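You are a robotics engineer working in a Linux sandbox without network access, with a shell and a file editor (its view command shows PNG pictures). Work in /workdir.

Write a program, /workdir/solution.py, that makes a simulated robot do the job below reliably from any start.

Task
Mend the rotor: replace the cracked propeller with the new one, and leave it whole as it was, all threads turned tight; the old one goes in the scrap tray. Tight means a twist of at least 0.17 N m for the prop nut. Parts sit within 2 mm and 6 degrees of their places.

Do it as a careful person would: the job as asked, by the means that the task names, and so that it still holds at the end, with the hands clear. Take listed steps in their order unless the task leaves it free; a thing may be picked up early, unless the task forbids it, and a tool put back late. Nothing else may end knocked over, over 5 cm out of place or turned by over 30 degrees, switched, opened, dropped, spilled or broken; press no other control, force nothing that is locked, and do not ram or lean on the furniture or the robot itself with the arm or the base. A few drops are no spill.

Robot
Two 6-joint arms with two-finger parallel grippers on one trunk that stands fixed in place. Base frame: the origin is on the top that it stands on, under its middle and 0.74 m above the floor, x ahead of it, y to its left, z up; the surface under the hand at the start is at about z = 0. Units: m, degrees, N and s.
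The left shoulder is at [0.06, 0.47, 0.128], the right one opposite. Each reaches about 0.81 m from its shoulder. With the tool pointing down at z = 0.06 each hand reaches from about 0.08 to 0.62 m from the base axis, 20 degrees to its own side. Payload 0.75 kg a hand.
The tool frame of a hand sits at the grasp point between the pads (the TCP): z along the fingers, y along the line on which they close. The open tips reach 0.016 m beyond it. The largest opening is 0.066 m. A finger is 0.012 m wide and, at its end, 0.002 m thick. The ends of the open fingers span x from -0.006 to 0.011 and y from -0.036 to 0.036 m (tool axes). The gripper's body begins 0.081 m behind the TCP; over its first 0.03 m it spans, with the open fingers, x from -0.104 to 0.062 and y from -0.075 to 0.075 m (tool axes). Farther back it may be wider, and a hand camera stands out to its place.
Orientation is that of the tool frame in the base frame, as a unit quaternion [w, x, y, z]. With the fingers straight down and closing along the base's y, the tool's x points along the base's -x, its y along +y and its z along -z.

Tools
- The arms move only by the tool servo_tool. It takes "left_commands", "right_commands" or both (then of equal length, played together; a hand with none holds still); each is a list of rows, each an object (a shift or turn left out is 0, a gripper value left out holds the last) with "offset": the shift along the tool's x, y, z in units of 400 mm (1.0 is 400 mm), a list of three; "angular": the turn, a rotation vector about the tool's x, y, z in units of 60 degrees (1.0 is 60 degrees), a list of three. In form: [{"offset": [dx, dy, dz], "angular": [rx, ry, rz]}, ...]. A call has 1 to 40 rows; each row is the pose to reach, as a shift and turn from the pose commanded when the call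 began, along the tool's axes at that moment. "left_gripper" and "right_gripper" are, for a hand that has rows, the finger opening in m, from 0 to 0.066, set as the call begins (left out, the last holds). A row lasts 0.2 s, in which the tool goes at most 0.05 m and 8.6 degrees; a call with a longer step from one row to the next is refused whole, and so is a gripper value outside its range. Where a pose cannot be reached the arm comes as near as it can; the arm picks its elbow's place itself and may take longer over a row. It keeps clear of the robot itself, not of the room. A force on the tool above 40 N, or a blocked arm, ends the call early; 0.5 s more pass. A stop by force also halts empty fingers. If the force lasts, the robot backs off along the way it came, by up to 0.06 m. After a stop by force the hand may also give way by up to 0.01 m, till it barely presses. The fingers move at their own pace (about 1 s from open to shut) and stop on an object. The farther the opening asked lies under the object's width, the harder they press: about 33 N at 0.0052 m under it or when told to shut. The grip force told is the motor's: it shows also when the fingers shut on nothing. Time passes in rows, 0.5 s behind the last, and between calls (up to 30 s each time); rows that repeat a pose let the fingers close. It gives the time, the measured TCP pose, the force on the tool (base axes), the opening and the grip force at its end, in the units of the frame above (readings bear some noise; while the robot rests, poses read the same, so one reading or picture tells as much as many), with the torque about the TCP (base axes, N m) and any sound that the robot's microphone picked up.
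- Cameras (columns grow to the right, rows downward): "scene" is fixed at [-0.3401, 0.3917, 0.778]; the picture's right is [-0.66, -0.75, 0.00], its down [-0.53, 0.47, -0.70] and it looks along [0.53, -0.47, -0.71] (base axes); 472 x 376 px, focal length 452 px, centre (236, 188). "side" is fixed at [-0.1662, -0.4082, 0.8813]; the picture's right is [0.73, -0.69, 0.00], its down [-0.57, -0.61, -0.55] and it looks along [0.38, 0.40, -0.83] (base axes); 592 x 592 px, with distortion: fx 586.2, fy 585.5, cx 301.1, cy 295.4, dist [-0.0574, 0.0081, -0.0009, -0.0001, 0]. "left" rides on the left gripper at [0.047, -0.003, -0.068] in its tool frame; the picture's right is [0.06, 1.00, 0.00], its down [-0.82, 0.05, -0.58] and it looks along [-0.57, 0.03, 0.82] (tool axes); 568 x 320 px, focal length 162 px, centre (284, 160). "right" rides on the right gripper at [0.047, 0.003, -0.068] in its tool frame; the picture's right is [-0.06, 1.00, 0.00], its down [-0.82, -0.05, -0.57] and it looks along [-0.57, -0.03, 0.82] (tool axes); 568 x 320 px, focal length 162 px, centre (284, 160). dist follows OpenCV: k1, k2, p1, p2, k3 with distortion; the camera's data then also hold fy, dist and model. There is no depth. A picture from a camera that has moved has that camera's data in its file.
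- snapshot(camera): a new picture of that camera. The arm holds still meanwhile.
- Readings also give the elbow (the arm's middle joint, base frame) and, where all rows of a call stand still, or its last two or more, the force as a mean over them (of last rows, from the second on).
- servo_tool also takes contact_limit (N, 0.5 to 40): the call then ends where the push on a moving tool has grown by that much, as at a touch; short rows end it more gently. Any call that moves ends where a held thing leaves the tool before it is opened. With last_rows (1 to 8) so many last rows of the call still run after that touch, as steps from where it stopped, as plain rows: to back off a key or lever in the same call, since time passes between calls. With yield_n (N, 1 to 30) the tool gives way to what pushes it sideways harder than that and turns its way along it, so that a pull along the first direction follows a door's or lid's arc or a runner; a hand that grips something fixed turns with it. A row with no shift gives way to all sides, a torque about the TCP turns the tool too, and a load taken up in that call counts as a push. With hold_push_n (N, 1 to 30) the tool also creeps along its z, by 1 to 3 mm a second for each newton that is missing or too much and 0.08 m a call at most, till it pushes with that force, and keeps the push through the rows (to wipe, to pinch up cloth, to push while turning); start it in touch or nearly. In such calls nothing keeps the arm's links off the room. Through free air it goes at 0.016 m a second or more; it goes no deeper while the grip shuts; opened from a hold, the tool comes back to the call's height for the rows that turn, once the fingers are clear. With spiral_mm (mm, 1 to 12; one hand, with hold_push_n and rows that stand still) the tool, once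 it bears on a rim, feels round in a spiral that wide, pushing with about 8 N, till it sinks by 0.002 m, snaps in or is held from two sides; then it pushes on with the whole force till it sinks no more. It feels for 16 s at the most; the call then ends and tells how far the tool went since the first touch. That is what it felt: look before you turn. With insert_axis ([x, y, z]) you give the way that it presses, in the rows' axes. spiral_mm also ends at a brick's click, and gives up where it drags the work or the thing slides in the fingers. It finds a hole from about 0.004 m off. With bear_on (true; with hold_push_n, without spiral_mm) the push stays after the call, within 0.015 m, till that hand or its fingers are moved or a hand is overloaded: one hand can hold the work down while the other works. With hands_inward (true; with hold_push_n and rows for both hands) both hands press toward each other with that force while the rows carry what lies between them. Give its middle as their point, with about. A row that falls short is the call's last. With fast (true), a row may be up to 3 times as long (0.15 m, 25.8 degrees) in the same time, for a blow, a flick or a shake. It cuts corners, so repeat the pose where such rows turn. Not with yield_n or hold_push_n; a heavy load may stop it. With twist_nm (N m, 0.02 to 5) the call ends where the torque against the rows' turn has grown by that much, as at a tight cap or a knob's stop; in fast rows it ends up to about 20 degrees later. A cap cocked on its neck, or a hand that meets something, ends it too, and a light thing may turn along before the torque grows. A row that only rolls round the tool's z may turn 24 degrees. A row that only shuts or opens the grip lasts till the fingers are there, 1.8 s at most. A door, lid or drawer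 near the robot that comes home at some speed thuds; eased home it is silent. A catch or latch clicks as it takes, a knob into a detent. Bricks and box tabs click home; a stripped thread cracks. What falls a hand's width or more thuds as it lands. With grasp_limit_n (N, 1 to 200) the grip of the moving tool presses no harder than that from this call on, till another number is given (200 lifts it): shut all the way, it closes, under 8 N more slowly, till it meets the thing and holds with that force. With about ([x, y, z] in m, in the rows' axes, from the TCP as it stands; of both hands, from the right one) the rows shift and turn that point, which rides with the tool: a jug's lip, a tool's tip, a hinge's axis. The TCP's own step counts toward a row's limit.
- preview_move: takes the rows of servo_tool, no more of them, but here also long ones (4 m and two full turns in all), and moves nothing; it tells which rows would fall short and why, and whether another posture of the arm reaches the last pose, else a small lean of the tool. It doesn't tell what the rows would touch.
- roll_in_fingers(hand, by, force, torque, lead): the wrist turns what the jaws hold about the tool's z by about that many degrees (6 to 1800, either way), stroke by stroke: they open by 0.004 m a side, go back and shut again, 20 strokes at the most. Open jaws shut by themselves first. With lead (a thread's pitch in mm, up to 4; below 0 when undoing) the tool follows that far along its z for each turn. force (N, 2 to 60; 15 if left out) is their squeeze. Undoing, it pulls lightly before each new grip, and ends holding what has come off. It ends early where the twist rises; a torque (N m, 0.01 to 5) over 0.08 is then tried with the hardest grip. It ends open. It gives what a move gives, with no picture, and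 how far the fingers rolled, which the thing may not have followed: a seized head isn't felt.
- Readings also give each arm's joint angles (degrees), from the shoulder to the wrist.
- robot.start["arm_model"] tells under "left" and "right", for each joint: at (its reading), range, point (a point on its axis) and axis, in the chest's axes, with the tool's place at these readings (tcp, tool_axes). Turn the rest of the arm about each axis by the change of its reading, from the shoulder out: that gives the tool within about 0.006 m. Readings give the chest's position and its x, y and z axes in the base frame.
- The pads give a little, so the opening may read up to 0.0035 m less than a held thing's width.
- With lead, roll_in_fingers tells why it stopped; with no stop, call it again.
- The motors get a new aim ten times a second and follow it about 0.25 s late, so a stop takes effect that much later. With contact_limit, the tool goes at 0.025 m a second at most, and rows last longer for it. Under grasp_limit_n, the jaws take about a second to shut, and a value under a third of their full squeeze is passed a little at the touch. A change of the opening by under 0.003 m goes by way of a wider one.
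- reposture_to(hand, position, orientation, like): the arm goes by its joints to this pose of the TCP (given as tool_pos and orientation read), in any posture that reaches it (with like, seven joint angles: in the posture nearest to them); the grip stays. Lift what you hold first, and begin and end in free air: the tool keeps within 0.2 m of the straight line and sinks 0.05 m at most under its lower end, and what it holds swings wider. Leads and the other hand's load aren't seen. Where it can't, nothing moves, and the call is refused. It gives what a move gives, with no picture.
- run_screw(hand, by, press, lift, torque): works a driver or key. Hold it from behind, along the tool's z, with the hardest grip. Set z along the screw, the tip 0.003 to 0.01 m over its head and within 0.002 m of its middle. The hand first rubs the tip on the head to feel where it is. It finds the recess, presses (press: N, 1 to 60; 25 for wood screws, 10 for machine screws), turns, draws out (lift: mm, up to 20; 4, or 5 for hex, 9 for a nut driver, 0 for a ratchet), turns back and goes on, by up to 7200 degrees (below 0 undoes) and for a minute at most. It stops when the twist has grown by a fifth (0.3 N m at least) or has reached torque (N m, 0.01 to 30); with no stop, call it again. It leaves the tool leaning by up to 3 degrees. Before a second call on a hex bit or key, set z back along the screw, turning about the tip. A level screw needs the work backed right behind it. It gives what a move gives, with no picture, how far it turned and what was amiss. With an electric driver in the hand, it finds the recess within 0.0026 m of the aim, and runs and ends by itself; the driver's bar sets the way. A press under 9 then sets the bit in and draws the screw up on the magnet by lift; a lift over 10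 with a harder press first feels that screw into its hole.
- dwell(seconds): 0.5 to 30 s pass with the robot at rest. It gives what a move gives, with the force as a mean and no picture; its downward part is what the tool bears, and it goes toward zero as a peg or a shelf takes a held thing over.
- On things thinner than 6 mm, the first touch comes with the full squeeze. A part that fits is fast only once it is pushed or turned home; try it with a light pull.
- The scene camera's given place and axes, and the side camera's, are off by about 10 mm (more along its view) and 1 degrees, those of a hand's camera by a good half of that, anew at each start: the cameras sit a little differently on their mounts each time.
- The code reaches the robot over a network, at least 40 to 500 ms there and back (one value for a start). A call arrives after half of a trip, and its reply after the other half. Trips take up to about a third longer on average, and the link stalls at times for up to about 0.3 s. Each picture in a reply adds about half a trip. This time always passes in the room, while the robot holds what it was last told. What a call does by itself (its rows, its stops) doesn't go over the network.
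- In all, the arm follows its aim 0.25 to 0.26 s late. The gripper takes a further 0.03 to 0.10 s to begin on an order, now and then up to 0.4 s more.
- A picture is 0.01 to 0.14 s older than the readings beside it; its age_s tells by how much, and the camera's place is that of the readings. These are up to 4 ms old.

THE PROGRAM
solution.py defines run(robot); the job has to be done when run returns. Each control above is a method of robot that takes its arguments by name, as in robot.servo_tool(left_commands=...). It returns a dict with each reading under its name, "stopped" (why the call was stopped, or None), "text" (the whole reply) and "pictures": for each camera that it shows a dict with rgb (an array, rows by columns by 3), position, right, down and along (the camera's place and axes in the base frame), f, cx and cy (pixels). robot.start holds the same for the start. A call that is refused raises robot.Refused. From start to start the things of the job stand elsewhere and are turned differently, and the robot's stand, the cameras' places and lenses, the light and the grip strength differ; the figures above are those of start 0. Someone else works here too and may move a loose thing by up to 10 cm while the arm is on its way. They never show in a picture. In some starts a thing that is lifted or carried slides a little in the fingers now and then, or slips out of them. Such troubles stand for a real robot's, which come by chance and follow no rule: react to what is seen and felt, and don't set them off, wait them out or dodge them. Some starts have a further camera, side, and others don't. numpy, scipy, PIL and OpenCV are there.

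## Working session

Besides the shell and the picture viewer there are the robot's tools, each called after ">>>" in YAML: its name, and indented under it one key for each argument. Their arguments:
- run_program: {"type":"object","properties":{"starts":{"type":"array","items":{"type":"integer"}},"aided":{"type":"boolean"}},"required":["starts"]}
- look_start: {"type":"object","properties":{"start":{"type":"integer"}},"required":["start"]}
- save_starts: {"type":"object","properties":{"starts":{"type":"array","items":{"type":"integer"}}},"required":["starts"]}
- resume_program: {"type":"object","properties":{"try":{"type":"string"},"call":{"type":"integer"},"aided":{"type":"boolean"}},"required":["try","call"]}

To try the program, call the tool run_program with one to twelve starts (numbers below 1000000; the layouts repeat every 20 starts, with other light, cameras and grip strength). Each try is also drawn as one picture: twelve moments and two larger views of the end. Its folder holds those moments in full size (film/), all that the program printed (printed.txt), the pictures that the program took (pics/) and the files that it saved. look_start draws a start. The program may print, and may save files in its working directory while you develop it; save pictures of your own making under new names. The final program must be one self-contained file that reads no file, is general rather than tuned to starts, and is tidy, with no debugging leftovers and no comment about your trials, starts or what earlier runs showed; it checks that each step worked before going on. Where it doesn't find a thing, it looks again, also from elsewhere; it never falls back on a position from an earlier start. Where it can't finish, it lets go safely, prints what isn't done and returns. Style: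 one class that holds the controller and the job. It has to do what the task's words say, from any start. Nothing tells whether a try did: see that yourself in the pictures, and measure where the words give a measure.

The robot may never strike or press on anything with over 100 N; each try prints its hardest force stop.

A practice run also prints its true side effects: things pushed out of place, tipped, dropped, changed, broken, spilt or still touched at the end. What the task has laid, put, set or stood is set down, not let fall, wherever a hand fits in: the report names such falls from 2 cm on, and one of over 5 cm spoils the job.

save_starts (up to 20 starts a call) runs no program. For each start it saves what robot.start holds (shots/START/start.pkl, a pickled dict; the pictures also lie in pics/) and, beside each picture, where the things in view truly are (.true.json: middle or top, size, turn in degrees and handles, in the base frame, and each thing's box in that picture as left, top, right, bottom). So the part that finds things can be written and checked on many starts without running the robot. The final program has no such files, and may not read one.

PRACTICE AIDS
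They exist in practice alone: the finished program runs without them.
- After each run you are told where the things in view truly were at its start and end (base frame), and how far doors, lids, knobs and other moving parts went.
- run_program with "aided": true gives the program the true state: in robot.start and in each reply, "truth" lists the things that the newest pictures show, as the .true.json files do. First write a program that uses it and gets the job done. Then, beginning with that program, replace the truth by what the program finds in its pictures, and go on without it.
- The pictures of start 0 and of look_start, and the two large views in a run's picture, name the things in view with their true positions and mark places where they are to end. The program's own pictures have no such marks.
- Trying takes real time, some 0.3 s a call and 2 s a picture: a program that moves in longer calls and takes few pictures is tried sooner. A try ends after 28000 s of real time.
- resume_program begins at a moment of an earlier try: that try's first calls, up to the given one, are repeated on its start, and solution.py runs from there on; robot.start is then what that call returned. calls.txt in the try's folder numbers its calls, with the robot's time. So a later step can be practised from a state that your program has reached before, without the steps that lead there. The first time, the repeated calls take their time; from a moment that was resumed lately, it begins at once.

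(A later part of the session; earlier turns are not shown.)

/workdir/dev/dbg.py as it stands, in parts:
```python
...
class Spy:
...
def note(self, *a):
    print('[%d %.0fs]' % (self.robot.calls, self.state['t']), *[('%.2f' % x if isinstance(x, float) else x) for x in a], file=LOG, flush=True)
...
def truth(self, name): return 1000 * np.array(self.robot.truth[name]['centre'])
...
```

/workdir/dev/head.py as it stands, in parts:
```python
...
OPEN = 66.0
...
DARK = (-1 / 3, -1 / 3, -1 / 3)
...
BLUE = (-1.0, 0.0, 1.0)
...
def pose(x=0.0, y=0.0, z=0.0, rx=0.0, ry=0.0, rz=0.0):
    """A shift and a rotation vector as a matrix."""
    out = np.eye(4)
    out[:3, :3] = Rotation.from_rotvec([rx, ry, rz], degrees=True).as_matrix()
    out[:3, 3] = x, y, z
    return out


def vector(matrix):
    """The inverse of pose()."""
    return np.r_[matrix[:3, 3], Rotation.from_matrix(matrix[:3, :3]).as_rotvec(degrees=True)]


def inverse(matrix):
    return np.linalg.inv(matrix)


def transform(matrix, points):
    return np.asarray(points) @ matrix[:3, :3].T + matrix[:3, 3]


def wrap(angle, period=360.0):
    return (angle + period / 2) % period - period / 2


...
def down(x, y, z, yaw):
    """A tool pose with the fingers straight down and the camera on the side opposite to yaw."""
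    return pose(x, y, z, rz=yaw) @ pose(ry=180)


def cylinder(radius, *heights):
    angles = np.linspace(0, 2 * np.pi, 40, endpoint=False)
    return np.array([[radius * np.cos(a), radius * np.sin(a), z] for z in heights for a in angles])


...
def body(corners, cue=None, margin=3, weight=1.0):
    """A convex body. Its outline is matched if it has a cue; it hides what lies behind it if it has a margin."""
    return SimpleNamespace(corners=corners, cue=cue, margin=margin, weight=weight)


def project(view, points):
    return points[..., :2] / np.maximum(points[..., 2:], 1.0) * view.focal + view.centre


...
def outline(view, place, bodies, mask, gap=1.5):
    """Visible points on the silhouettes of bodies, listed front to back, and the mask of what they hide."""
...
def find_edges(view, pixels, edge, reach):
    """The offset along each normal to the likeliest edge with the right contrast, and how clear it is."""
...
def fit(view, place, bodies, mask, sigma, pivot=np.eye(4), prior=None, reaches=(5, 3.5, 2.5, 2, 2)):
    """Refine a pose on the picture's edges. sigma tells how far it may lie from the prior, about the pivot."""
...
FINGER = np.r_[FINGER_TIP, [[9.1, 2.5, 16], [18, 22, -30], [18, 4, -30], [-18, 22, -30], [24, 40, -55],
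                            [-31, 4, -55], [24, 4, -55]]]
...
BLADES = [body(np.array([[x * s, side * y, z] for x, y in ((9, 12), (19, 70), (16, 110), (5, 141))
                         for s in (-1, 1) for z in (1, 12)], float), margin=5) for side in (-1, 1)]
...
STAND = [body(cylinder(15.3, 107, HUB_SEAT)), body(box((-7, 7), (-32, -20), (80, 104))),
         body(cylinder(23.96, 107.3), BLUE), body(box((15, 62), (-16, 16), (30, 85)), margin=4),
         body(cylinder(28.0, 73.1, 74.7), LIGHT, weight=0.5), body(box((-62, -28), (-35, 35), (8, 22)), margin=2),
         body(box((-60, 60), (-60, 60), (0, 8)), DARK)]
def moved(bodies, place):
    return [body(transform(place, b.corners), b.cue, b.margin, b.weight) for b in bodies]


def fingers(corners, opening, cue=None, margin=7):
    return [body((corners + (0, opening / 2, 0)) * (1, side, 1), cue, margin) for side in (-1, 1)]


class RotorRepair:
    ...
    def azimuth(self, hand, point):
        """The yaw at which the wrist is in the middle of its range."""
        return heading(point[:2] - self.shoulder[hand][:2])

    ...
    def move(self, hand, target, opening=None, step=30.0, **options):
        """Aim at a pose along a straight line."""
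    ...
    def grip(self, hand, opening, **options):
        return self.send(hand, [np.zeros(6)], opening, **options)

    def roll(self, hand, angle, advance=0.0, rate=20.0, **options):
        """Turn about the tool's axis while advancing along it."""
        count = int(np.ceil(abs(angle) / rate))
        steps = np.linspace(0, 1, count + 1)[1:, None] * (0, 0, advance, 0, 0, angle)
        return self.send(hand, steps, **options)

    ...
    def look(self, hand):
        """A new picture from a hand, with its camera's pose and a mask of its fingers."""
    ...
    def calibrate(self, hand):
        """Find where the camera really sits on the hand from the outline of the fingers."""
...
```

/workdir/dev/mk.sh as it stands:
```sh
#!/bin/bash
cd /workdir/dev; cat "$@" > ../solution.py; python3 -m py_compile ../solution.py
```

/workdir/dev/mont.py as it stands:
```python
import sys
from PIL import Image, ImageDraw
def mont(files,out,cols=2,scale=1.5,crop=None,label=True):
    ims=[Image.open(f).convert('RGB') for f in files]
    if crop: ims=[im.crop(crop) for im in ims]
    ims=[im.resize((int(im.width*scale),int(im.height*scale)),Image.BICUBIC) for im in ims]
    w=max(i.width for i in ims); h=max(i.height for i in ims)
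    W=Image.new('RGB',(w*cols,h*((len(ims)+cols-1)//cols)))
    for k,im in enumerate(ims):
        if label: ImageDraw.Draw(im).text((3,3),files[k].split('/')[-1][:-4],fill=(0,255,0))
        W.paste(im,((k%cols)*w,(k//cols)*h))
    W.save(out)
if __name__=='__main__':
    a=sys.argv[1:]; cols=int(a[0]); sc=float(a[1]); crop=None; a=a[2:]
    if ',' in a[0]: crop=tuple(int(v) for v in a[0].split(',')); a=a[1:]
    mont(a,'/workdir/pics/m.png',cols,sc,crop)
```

View /workdir/pics/m.png

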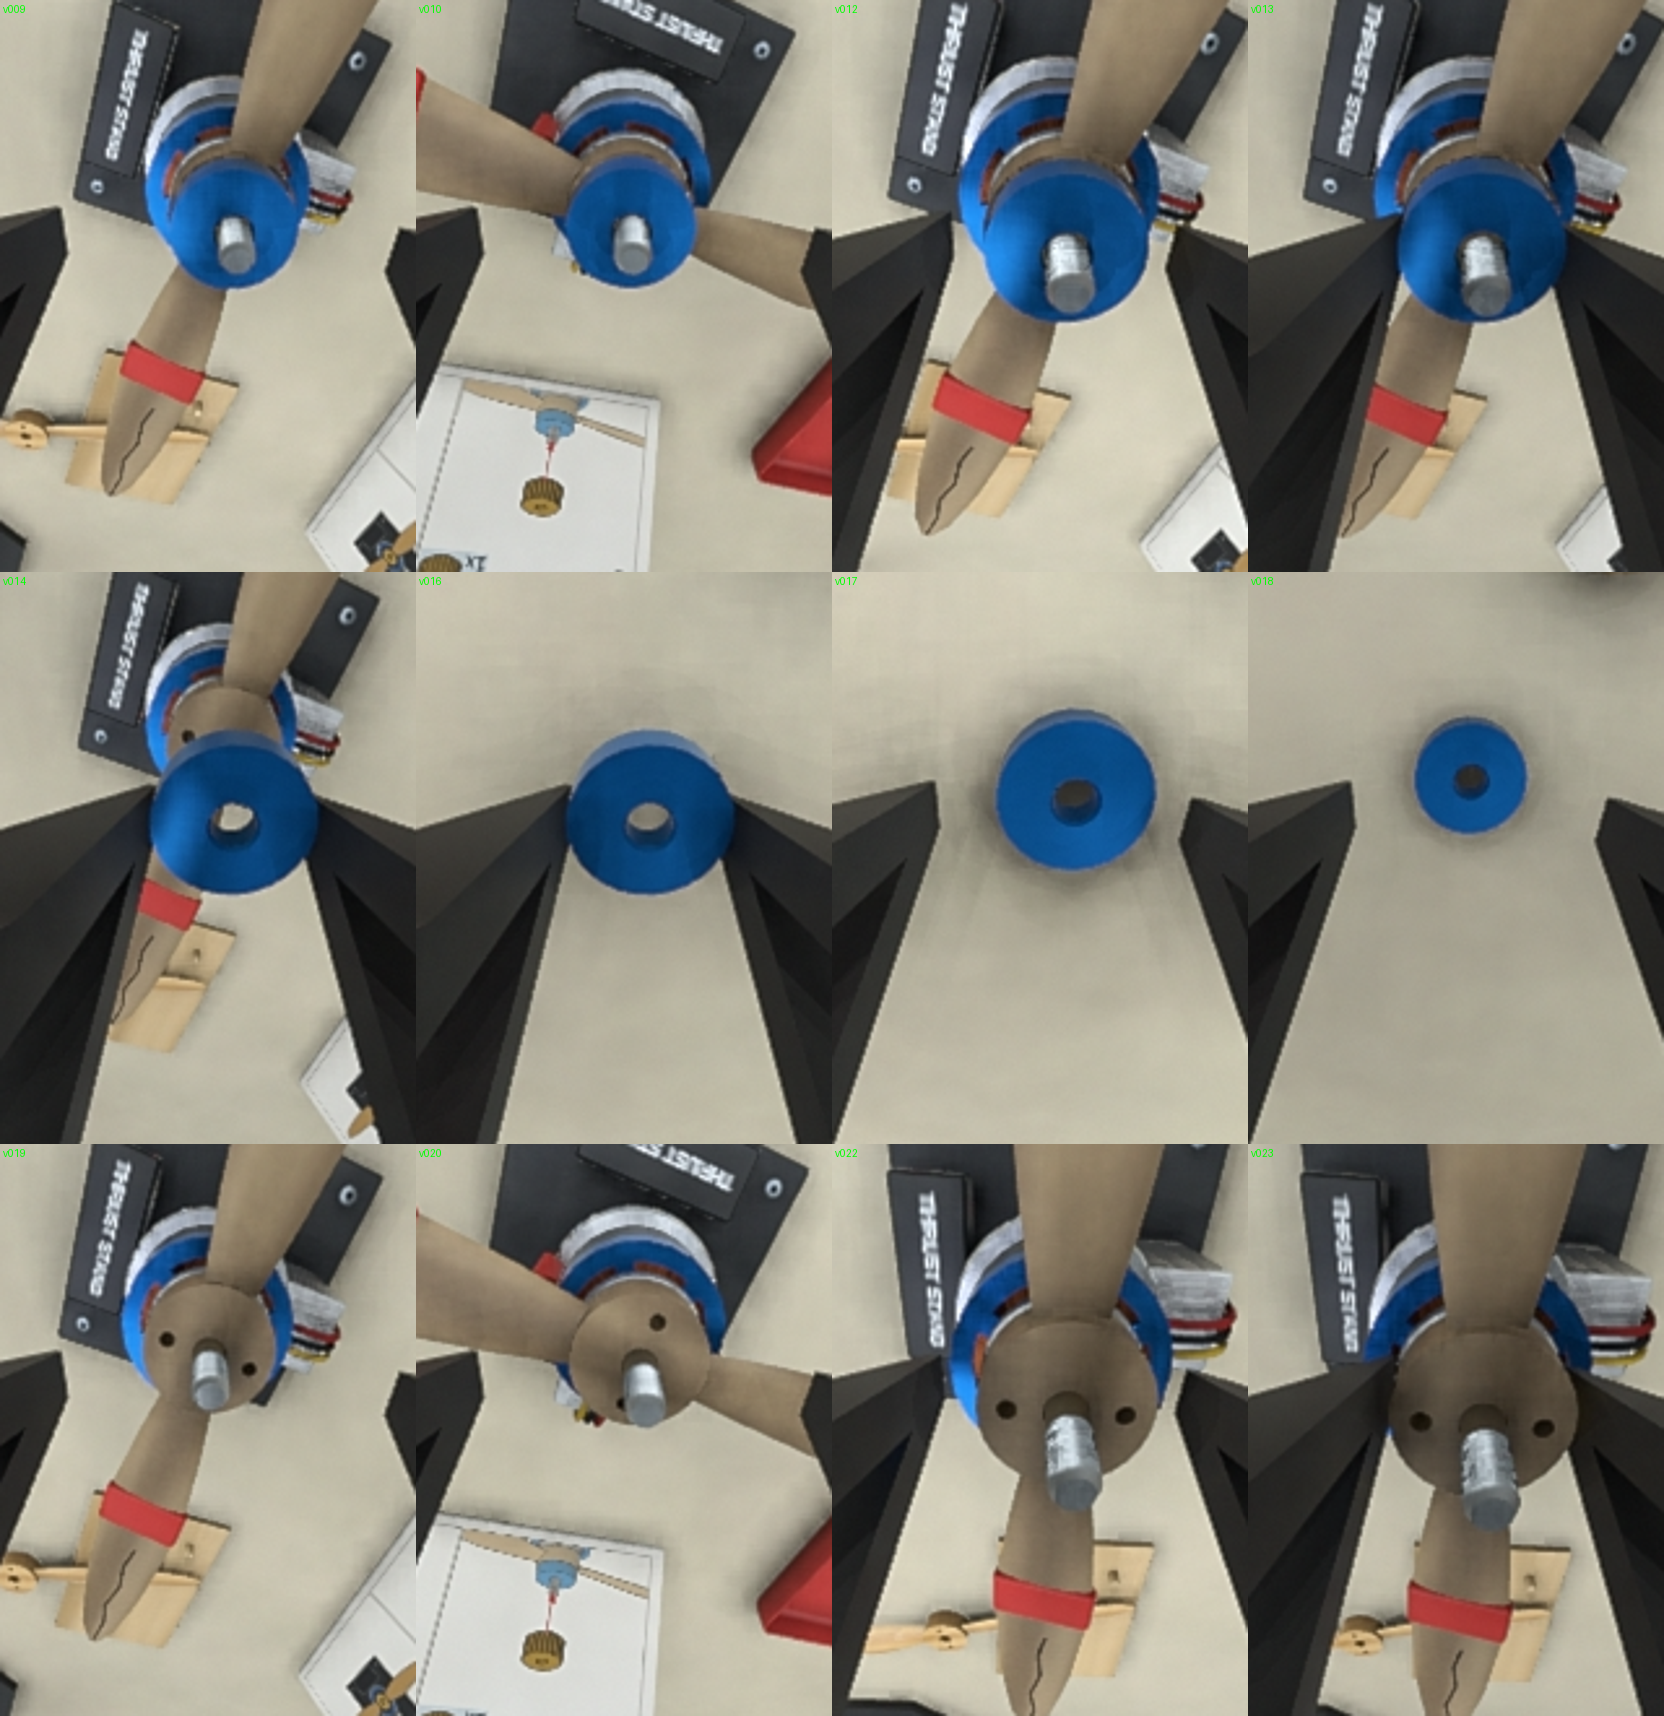

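```bash
cd /workdir; cat > dev/tools.py <<'EOF'
import sys,pickle,glob,json; sys.path.insert(0,'/workdir/dev')
from head import *
from PIL import Image
np.set_printoptions(precision=2,suppress=True,linewidth=220)
def load(f):
    f=f[:-4] if f.endswith(('.png','.pkl')) else f
    v=SimpleNamespace(**pickle.load(open(f+'.pkl','rb'))); v.image=np.array(Image.open(f+'.png').convert('RGB')).astype(np.float32); v.name=f
    v.clear=np.zeros(v.image.shape[:2],np.uint8); v.mask=outline(v,v.tool,fingers(FINGER,v.opening),v.clear).mask
    return v
def draw(v,items,scale=3,crop=None,label=None):
    im=cv2.resize(np.clip(v.image,0,255).astype(np.uint8),None,fx=scale,fy=scale,interpolation=cv2.INTER_CUBIC)
    for place,B,mask in items:
        e=outline(v,place,B,mask,2)
        if not len(e.points): continue
        uv=project(v,transform(inverse(v.camera)@place,e.points)); off,q=find_edges(v,uv,e,2)
        for p,g in zip(uv,q*(abs(off)<0.9)): cv2.circle(im,tuple(np.rint((p+0.5)*scale-0.5).astype(int).tolist()),1,(0,255,0) if g>0.3 else (255,0,255),-1)
    if crop: im=im[int(crop[1]*scale):int(crop[3]*scale),int(crop[0]*scale):int(crop[2]*scale)].copy()
    cv2.putText(im,label or v.name[-14:],(3,12),0,0.45,(255,255,0),1)
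    return im
def sheet(ims,cols,out='/workdir/pics/m.png'):
    h=max(i.shape[0] for i in ims); w=max(i.shape[1] for i in ims)
    S=np.zeros((h*((len(ims)+cols-1)//cols),w*cols,3),np.uint8)
    for k,i in enumerate(ims): S[k//cols*h:k//cols*h+i.shape[0],k%cols*w:k%cols*w+i.shape[1]]=i
    cv2.imwrite(out,S[...,::-1])
def sd(v,place,corners,uv):
    p=project(v,transform(inverse(v.camera)@place,corners)); h=p[cv2.convexHull(p.astype(np.float32),returnPoints=False)[:,0]]
    d=np.roll(h,-1,0)-h; n=d[:,::-1]*(1,-1)/np.linalg.norm(d,axis=1)[:,None]
    return ((uv[:,None]-h[None])*n[None]).sum(2).max(1)
def dims(sets,D0,sig=3,free=(5,5,5,2,2,2),pv=pose(z=130),reaches=(5,4,3,2,2,2)):
    """sets: list of [view, place, bodiesfn]"""
    D=dict(D0); keys=list(D); P0=[s[1] for s in sets]; sg=np.array([sig.get(k,3) if isinstance(sig,dict) else sig for k in keys],float)
    for reach in reaches:
        H=np.diag(sg**-2); g=-np.array([D[k]-D0[k] for k in keys])/sg**2; sc=[]
        for s,p0 in zip(sets,P0):
            v,place,fn=s[:3]; fr=s[3] if len(s)>3 else free; B=fn(D); r=fit(v,place,B,v.mask,fr,pv,p0,(reach,reach)); s[1]=place=r.place; sc.append(r.score)
            e=outline(v,place,B,v.mask); uv=project(v,transform(inverse(v.camera)@place,e.points)); off,q=find_edges(v,uv,e,reach); uv=uv+off[:,None]*e.normals
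            def res(B,place):
                out=np.zeros(len(uv))
                for k in np.unique(e.owners): m=e.owners==k; out[m]=sd(v,place,B[int(k)].corners,uv[m])
                return out
            r0=res(B,place); w=q*e.weights/(1+(r0/max(0.4,reach*0.3))**2)**2/0.36
            Jd=np.array([(r0-res(fn({**D,k:D[k]+0.02}),place))/0.02 for k in keys]).T
            Jp=np.array([(r0-res(B,place@pv@pose(*np.eye(6)[k]*0.02)@inverse(pv)))/0.02 for k in range(6)]).T
            A=Jd.T@(Jp*w[:,None]); Hi=np.linalg.inv(Jp.T@(Jp*w[:,None])+np.diag(np.array(fr,float)**-2))
            H+=Jd.T@(Jd*w[:,None])-A@Hi@A.T; g+=Jd.T@(w*r0)-A@Hi@(Jp.T@(w*r0))
        for k,d in zip(keys,np.linalg.solve(H,g)): D[k]+=d
    print(np.round(sc,2)); print(' '.join('%s=%.2f(%.2f)'%(k,D[k],e) for k,e in zip(keys,np.sqrt(np.diag(np.linalg.inv(H))))))
    return D
EOF
cat > dev/a5.py <<'EOF'
from tools import *
R='/workdir/runs/011_start0/'
D0=dict(wr=15.5,wz=134,wb=4.8,hr=16,hz=125,hb=4.8,pr=1.7,px=10.5,tr=3,tz=147,sr=4,sz=143,dr=17.5)
shaft=lambda D,z0,cue: body(np.r_[cylinder(D['tr'],D['tz']),cylinder(D['sr'],D['sz'],z0)],cue)
def fw(D): return [shaft(D,134,(1,0,-1)),body(cylinder(D['wb'],D['wz']),DARK,0),body(cylinder(D['wr'],125,D['wz']),BLUE),body(cylinder(D['dr'],108,125))]+moved(BLADES,pose(z=112))+STAND[1:]
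def fh(D): return [shaft(D,125,(-1,0,1)),body(cylinder(D['hb'],D['hz']),DARK,0)]+[body(cylinder(D['pr'],D['hz'])+(s*D['px'],0,0),DARK,0) for s in (-1,1)]+moved(BLADES,pose(z=112))+[body(cylinder(D['hr'],112,D['hz']),(1,0,-1),1),body(cylinder(D['dr'],110,112),(1,0,-1))]+STAND[1:]
sets=[]
for n,f in ((9,fw),(10,fw),(11,fw),(12,fw),(19,fh),(20,fh),(21,fh),(22,fh)):
    v=load(R+'v%03d'%n); sets.append([v,v.stand['left'],f])
D=dims(sets,D0)
for v,p,f in sets: print(v.name[-4:],vector(inverse(v.stand['left']@pose(z=130))@p@pose(z=130)))
sheet([draw(v,[(p,f(D),v.mask)],4,(234,50,334,200)) for v,p,f in sets],4)
EOF
cd dev; python3 a5.py
```

```text
[0.94 0.95 0.93 0.93 0.86 0.84 0.81 0.8 ]
wr=15.49(0.04) wz=133.83(0.15) wb=5.00(0.30) hr=16.46(0.04) hz=125.18(0.15) hb=4.80(3.00) pr=1.81(0.04) px=10.89(0.06) tr=3.09(0.23) tz=148.04(0.39) sr=3.95(0.03) sz=146.09(0.23) dr=17.18(0.07)
v009 [ 0.    0.28  0.05 -0.01  0.05  0.08]
v010 [-0.15  0.21 -0.38 -0.    0.23 -0.13]
v011 [ 0.19  0.16 -0.37 -0.08  0.12  0.14]
v012 [ 0.12  0.8  -0.16  0.02  0.04  0.06]
v019 [ 0.1  -0.22  0.8  -0.06  0.03  0.08]
v020 [-0.12  0.22 -0.27 -0.02  0.1  -0.04]
v021 [ 0.14  0.22 -0.55 -0.06  0.    0.24]
v022 [ 0.3   1.07 -0.49  0.1   0.01  0.2 ]
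```

View /workdir/pics/m.png

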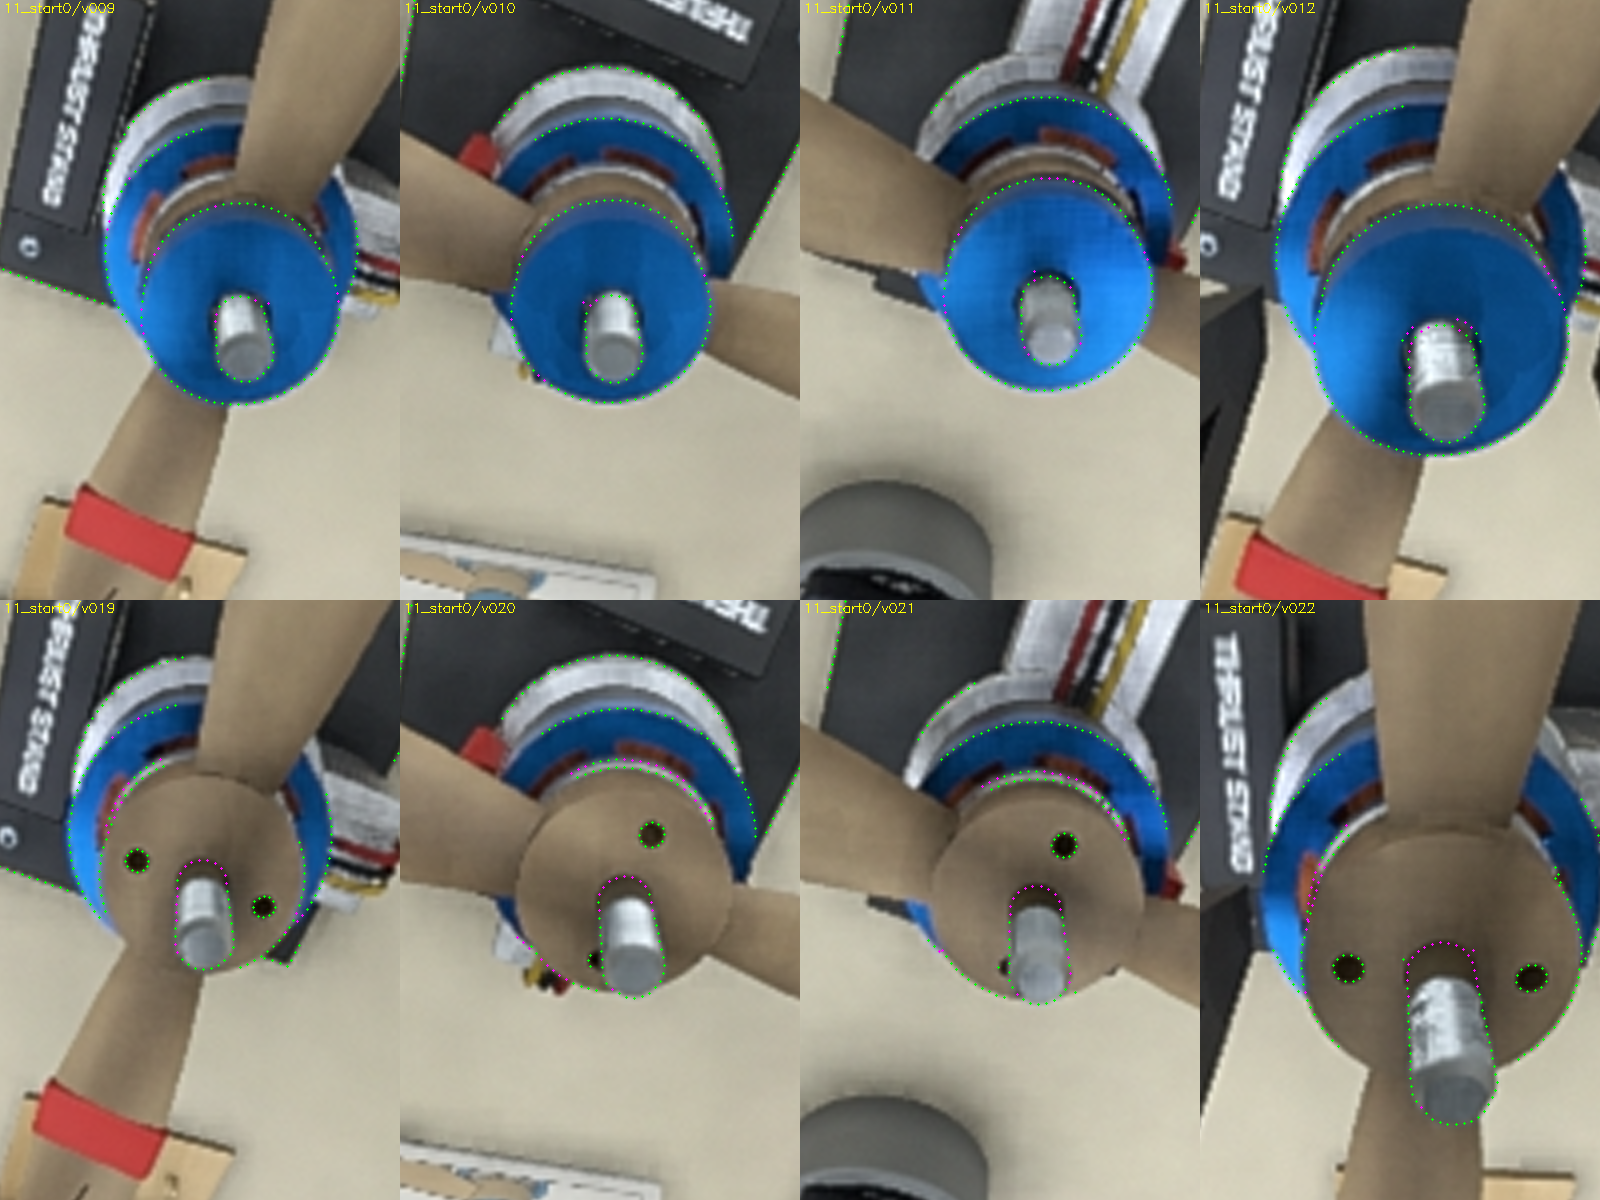

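```bash
cd /workdir; python3 dev/mont.py 2 1.5 runs/011_start0/v0{39,40,41,42,43,44}.png
```

```text
(no output)
```

View /workdir/pics/m.png

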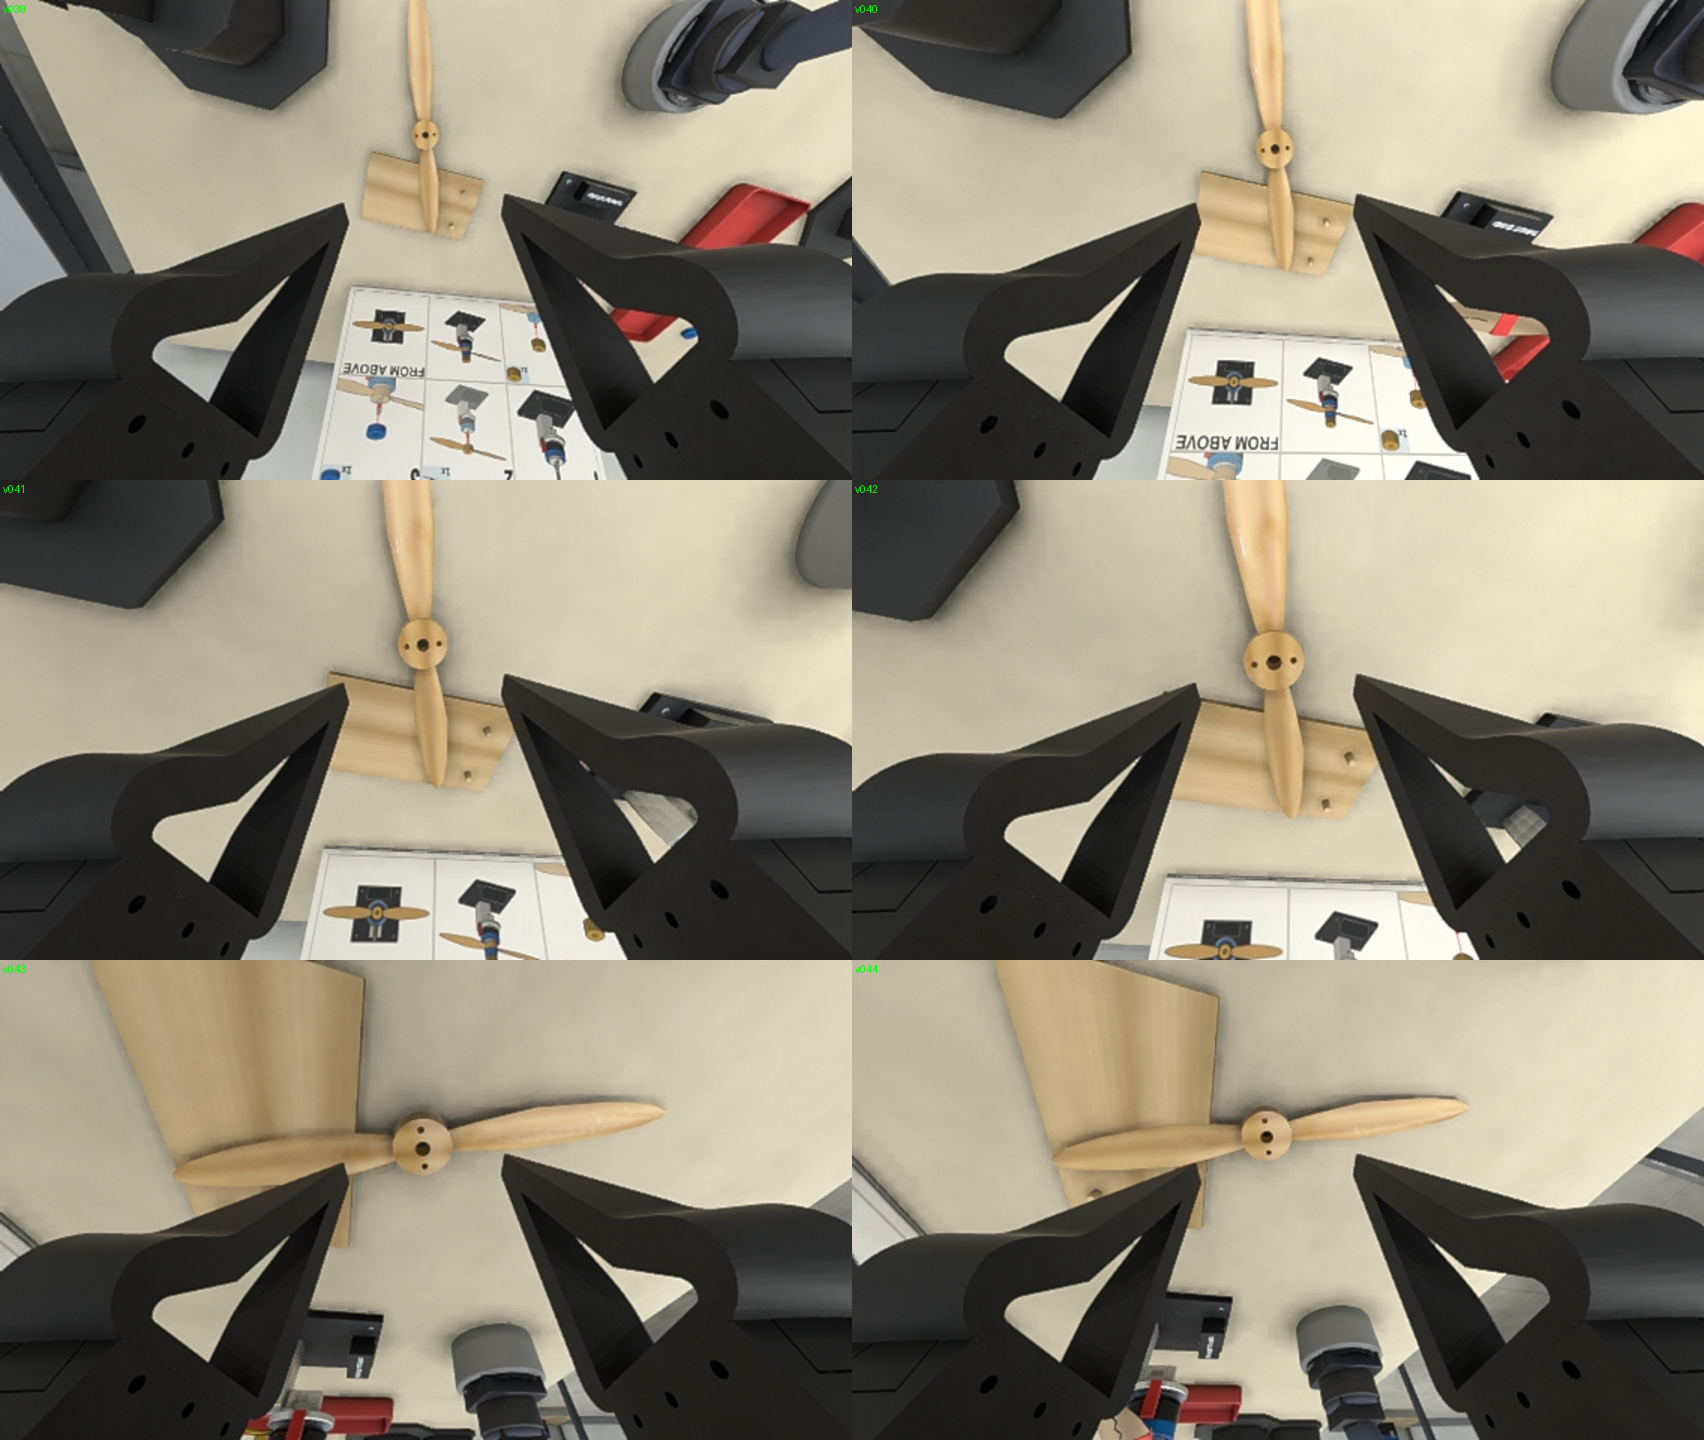

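```bash
cd /workdir; cat > dev/e4.py <<'EOF'

def run(robot):
    j = RotorRepair(Spy(robot)); n = j.truth('prop nut') if 'prop nut' in j.robot.truth else None
    for h, s in (('left', 1), ('right', -1)):
        j.move(h, down(230, s * 330, 300, -90 * s)); j.calibrate(h); j.grip(h, OPEN); j.note(j.look(h).name, 'survey', h)
    n = j.truth('prop nut')
    h = 'left'; az = j.azimuth(h, n)
    j.move(h, down(n[0] + 15, n[1] + 90, 270, az)); j.note(j.look(h).name, 'stand', h); j.move(h, down(230, 330, 300, -90))
    h = 'right'
    p = j.truth('new propeller'); yaw = j.robot.truth['new propeller']['yaw']; az = j.azimuth(h, p); yaw = az + wrap(yaw - az, 180)
    j.move(h, down(p[0], p[1], 300, az + wrap(yaw + 90 - az, 180)))
    for z, dy in ((170, 90), (100, 90), (100, 0), (62, 0)):
        j.move(h, down(p[0], p[1], z, az + wrap(yaw + dy - az, 180)), OPEN); j.note(j.look(h).name, 'prop', z, dy)
    j.move(h, pose(z=150) @ j.aim[h])
EOF
dev/mk.sh head.py dbg.py e4.py; python3 - <<'EOF'
import json,glob
for s in range(20):
    th={t['name']:t for f in glob.glob(f'/workdir/shots/{s}/pics/*.true.json') for t in json.load(open(f))['things'] if 'centre' in t}
    print(s,*['%s %s %s t%s |'%(k[:4],[round(1000*c) for c in th[k]['centre']],round(th[k]['yaw']),th[k]['tilt']) if k in th else k+' ? |' for k in ('cracked propeller','new propeller','peg board','leaflet','scrap tray')])
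EOF
```

```text
0 crac [200, 10, 119] -90 t0 | new  [142, -246, 7] -161 t3 | peg  [230, -230, 8] -90 t0 | leaf [494, -93, 133] -84 t0 | scra [255, 260, 14] -90 t0 |
1 crac [250, 10, 119] -90 t0 | new  [215, -311, 12] -57 t21 | peg  [254, -269, 8] -65 t0 | leaf [516, -77, 133] -93 t0 | scra [305, 260, 14] -90 t0 |
2 crac [300, -40, 119] -90 t0 | new  [120, -270, 7] 61 t3 | peg  [192, -231, 8] -66 t0 | leaf [567, -200, 133] -77 t0 | scra [355, 210, 14] -90 t0 |
3 crac [200, 10, 119] -90 t0 | new  [229, -357, 13] 68 t0 | peg  [173, -288, 8] -82 t0 | leaf [534, -101, 133] -90 t0 | scra [255, 260, 14] -90 t0 |
4 crac [300, 60, 119] -90 t0 | new  [253, -274, 12] -136 t5 | peg  [311, -202, 8] -107 t0 | leaf [661, 139, 133] -91 t0 | scra [355, 310, 14] -90 t0 |
5 crac [200, -40, 119] -90 t0 | new  [312, -189, 7] -53 t2 | peg  [230, -280, 8] -90 t0 | leaf [523, -225, 133] -90 t0 | scra [255, 210, 14] -90 t0 |
6 crac [250, 10, 119] -90 t0 | new  [228, -335, 13] 33 t0 | peg  [169, -296, 8] -66 t0 | leaf [586, -87, 133] -91 t0 | scra [305, 260, 14] -90 t0 |
7 crac [200, -40, 119] -90 t0 | new  [158, -248, 13] -64 t0 | peg  [148, -301, 8] -106 t0 | leaf [467, -160, 133] -95 t0 | scra [255, 210, 14] -90 t0 |
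8 crac [250, 10, 119] -90 t0 | new  [228, -301, 12] 91 t5 | peg  [231, -214, 8] -84 t0 | leaf [511, -127, 133] -101 t0 | scra [305, 260, 14] -90 t0 |
9 crac [200, 10, 119] -90 t0 | new  [177, -235, 13] 177 t0 | peg  [154, -162, 8] -72 t0 | leaf [487, -137, 133] -89 t0 | scra [255, 260, 14] -90 t0 |
10 crac [300, -40, 119] -90 t0 | new  [233, -239, 13] -176 t0 | peg  [279, -205, 8] -95 t0 | leaf [586, -113, 133] -79 t0 | scra [355, 210, 14] -90 t0 |
11 crac [250, 10, 119] -90 t0 | new  [148, -304, 7] 148 t0 | peg  [280, -230, 8] -90 t0 | leaf [514, -90, 133] -101 t0 | scra [305, 260, 14] -90 t0 |
12 crac [300, -40, 119] -90 t0 | new  [312, -254, 13] -180 t0 | peg  [316, -329, 8] -74 t0 | leaf [639, -159, 133] -95 t0 | scra [355, 210, 14] -90 t0 |
13 crac [300, 60, 119] -90 t0 | new  [195, -284, 7] -97 t0 | peg  [330, -180, 8] -90 t0 | leaf [572, -137, 133] -111 t0 | scra [355, 310, 14] -90 t0 |
14 crac [250, 10, 119] -90 t0 | new  [323, -377, 7] -4 t0 | peg  [280, -230, 8] -90 t0 | leaf [607, -18, 133] -88 t0 | scra [305, 260, 14] -90 t0 |
15 crac [150, 10, 119] -90 t0 | new  [221, -252, 13] 136 t0 | peg  [201, -186, 8] -95 t0 | leaf [471, -135, 133] -87 t0 | scra [205, 260, 14] -90 t0 |
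16 crac [150, 10, 119] -90 t0 | new  [245, -204, 10] 114 t12 | peg  [180, -230, 8] -90 t0 | leaf [462, -120, 133] -93 t0 | scra [205, 260, 14] -90 t0 |
17 crac [100, -90, 119] -90 t0 | new  [243, -265, 11] 62 t15 | peg  [173, -322, 8] -103 t0 | leaf [451, -138, 133] -94 t0 | scrap tray ? |
18 crac [150, 10, 119] -90 t0 | new  [134, -208, 13] 56 t0 | peg  [117, -241, 8] -83 t0 | leaf [465, -56, 133] -83 t0 | scra [205, 260, 14] -90 t0 |
19 crac [150, 10, 119] -90 t0 | new  [0, -274, 7] 79 t0 | peg  [180, -230, 8] -90 t0 | leaf [406, -159, 133] -98 t0 | scra [205, 260, 14] -90 t0 |
```

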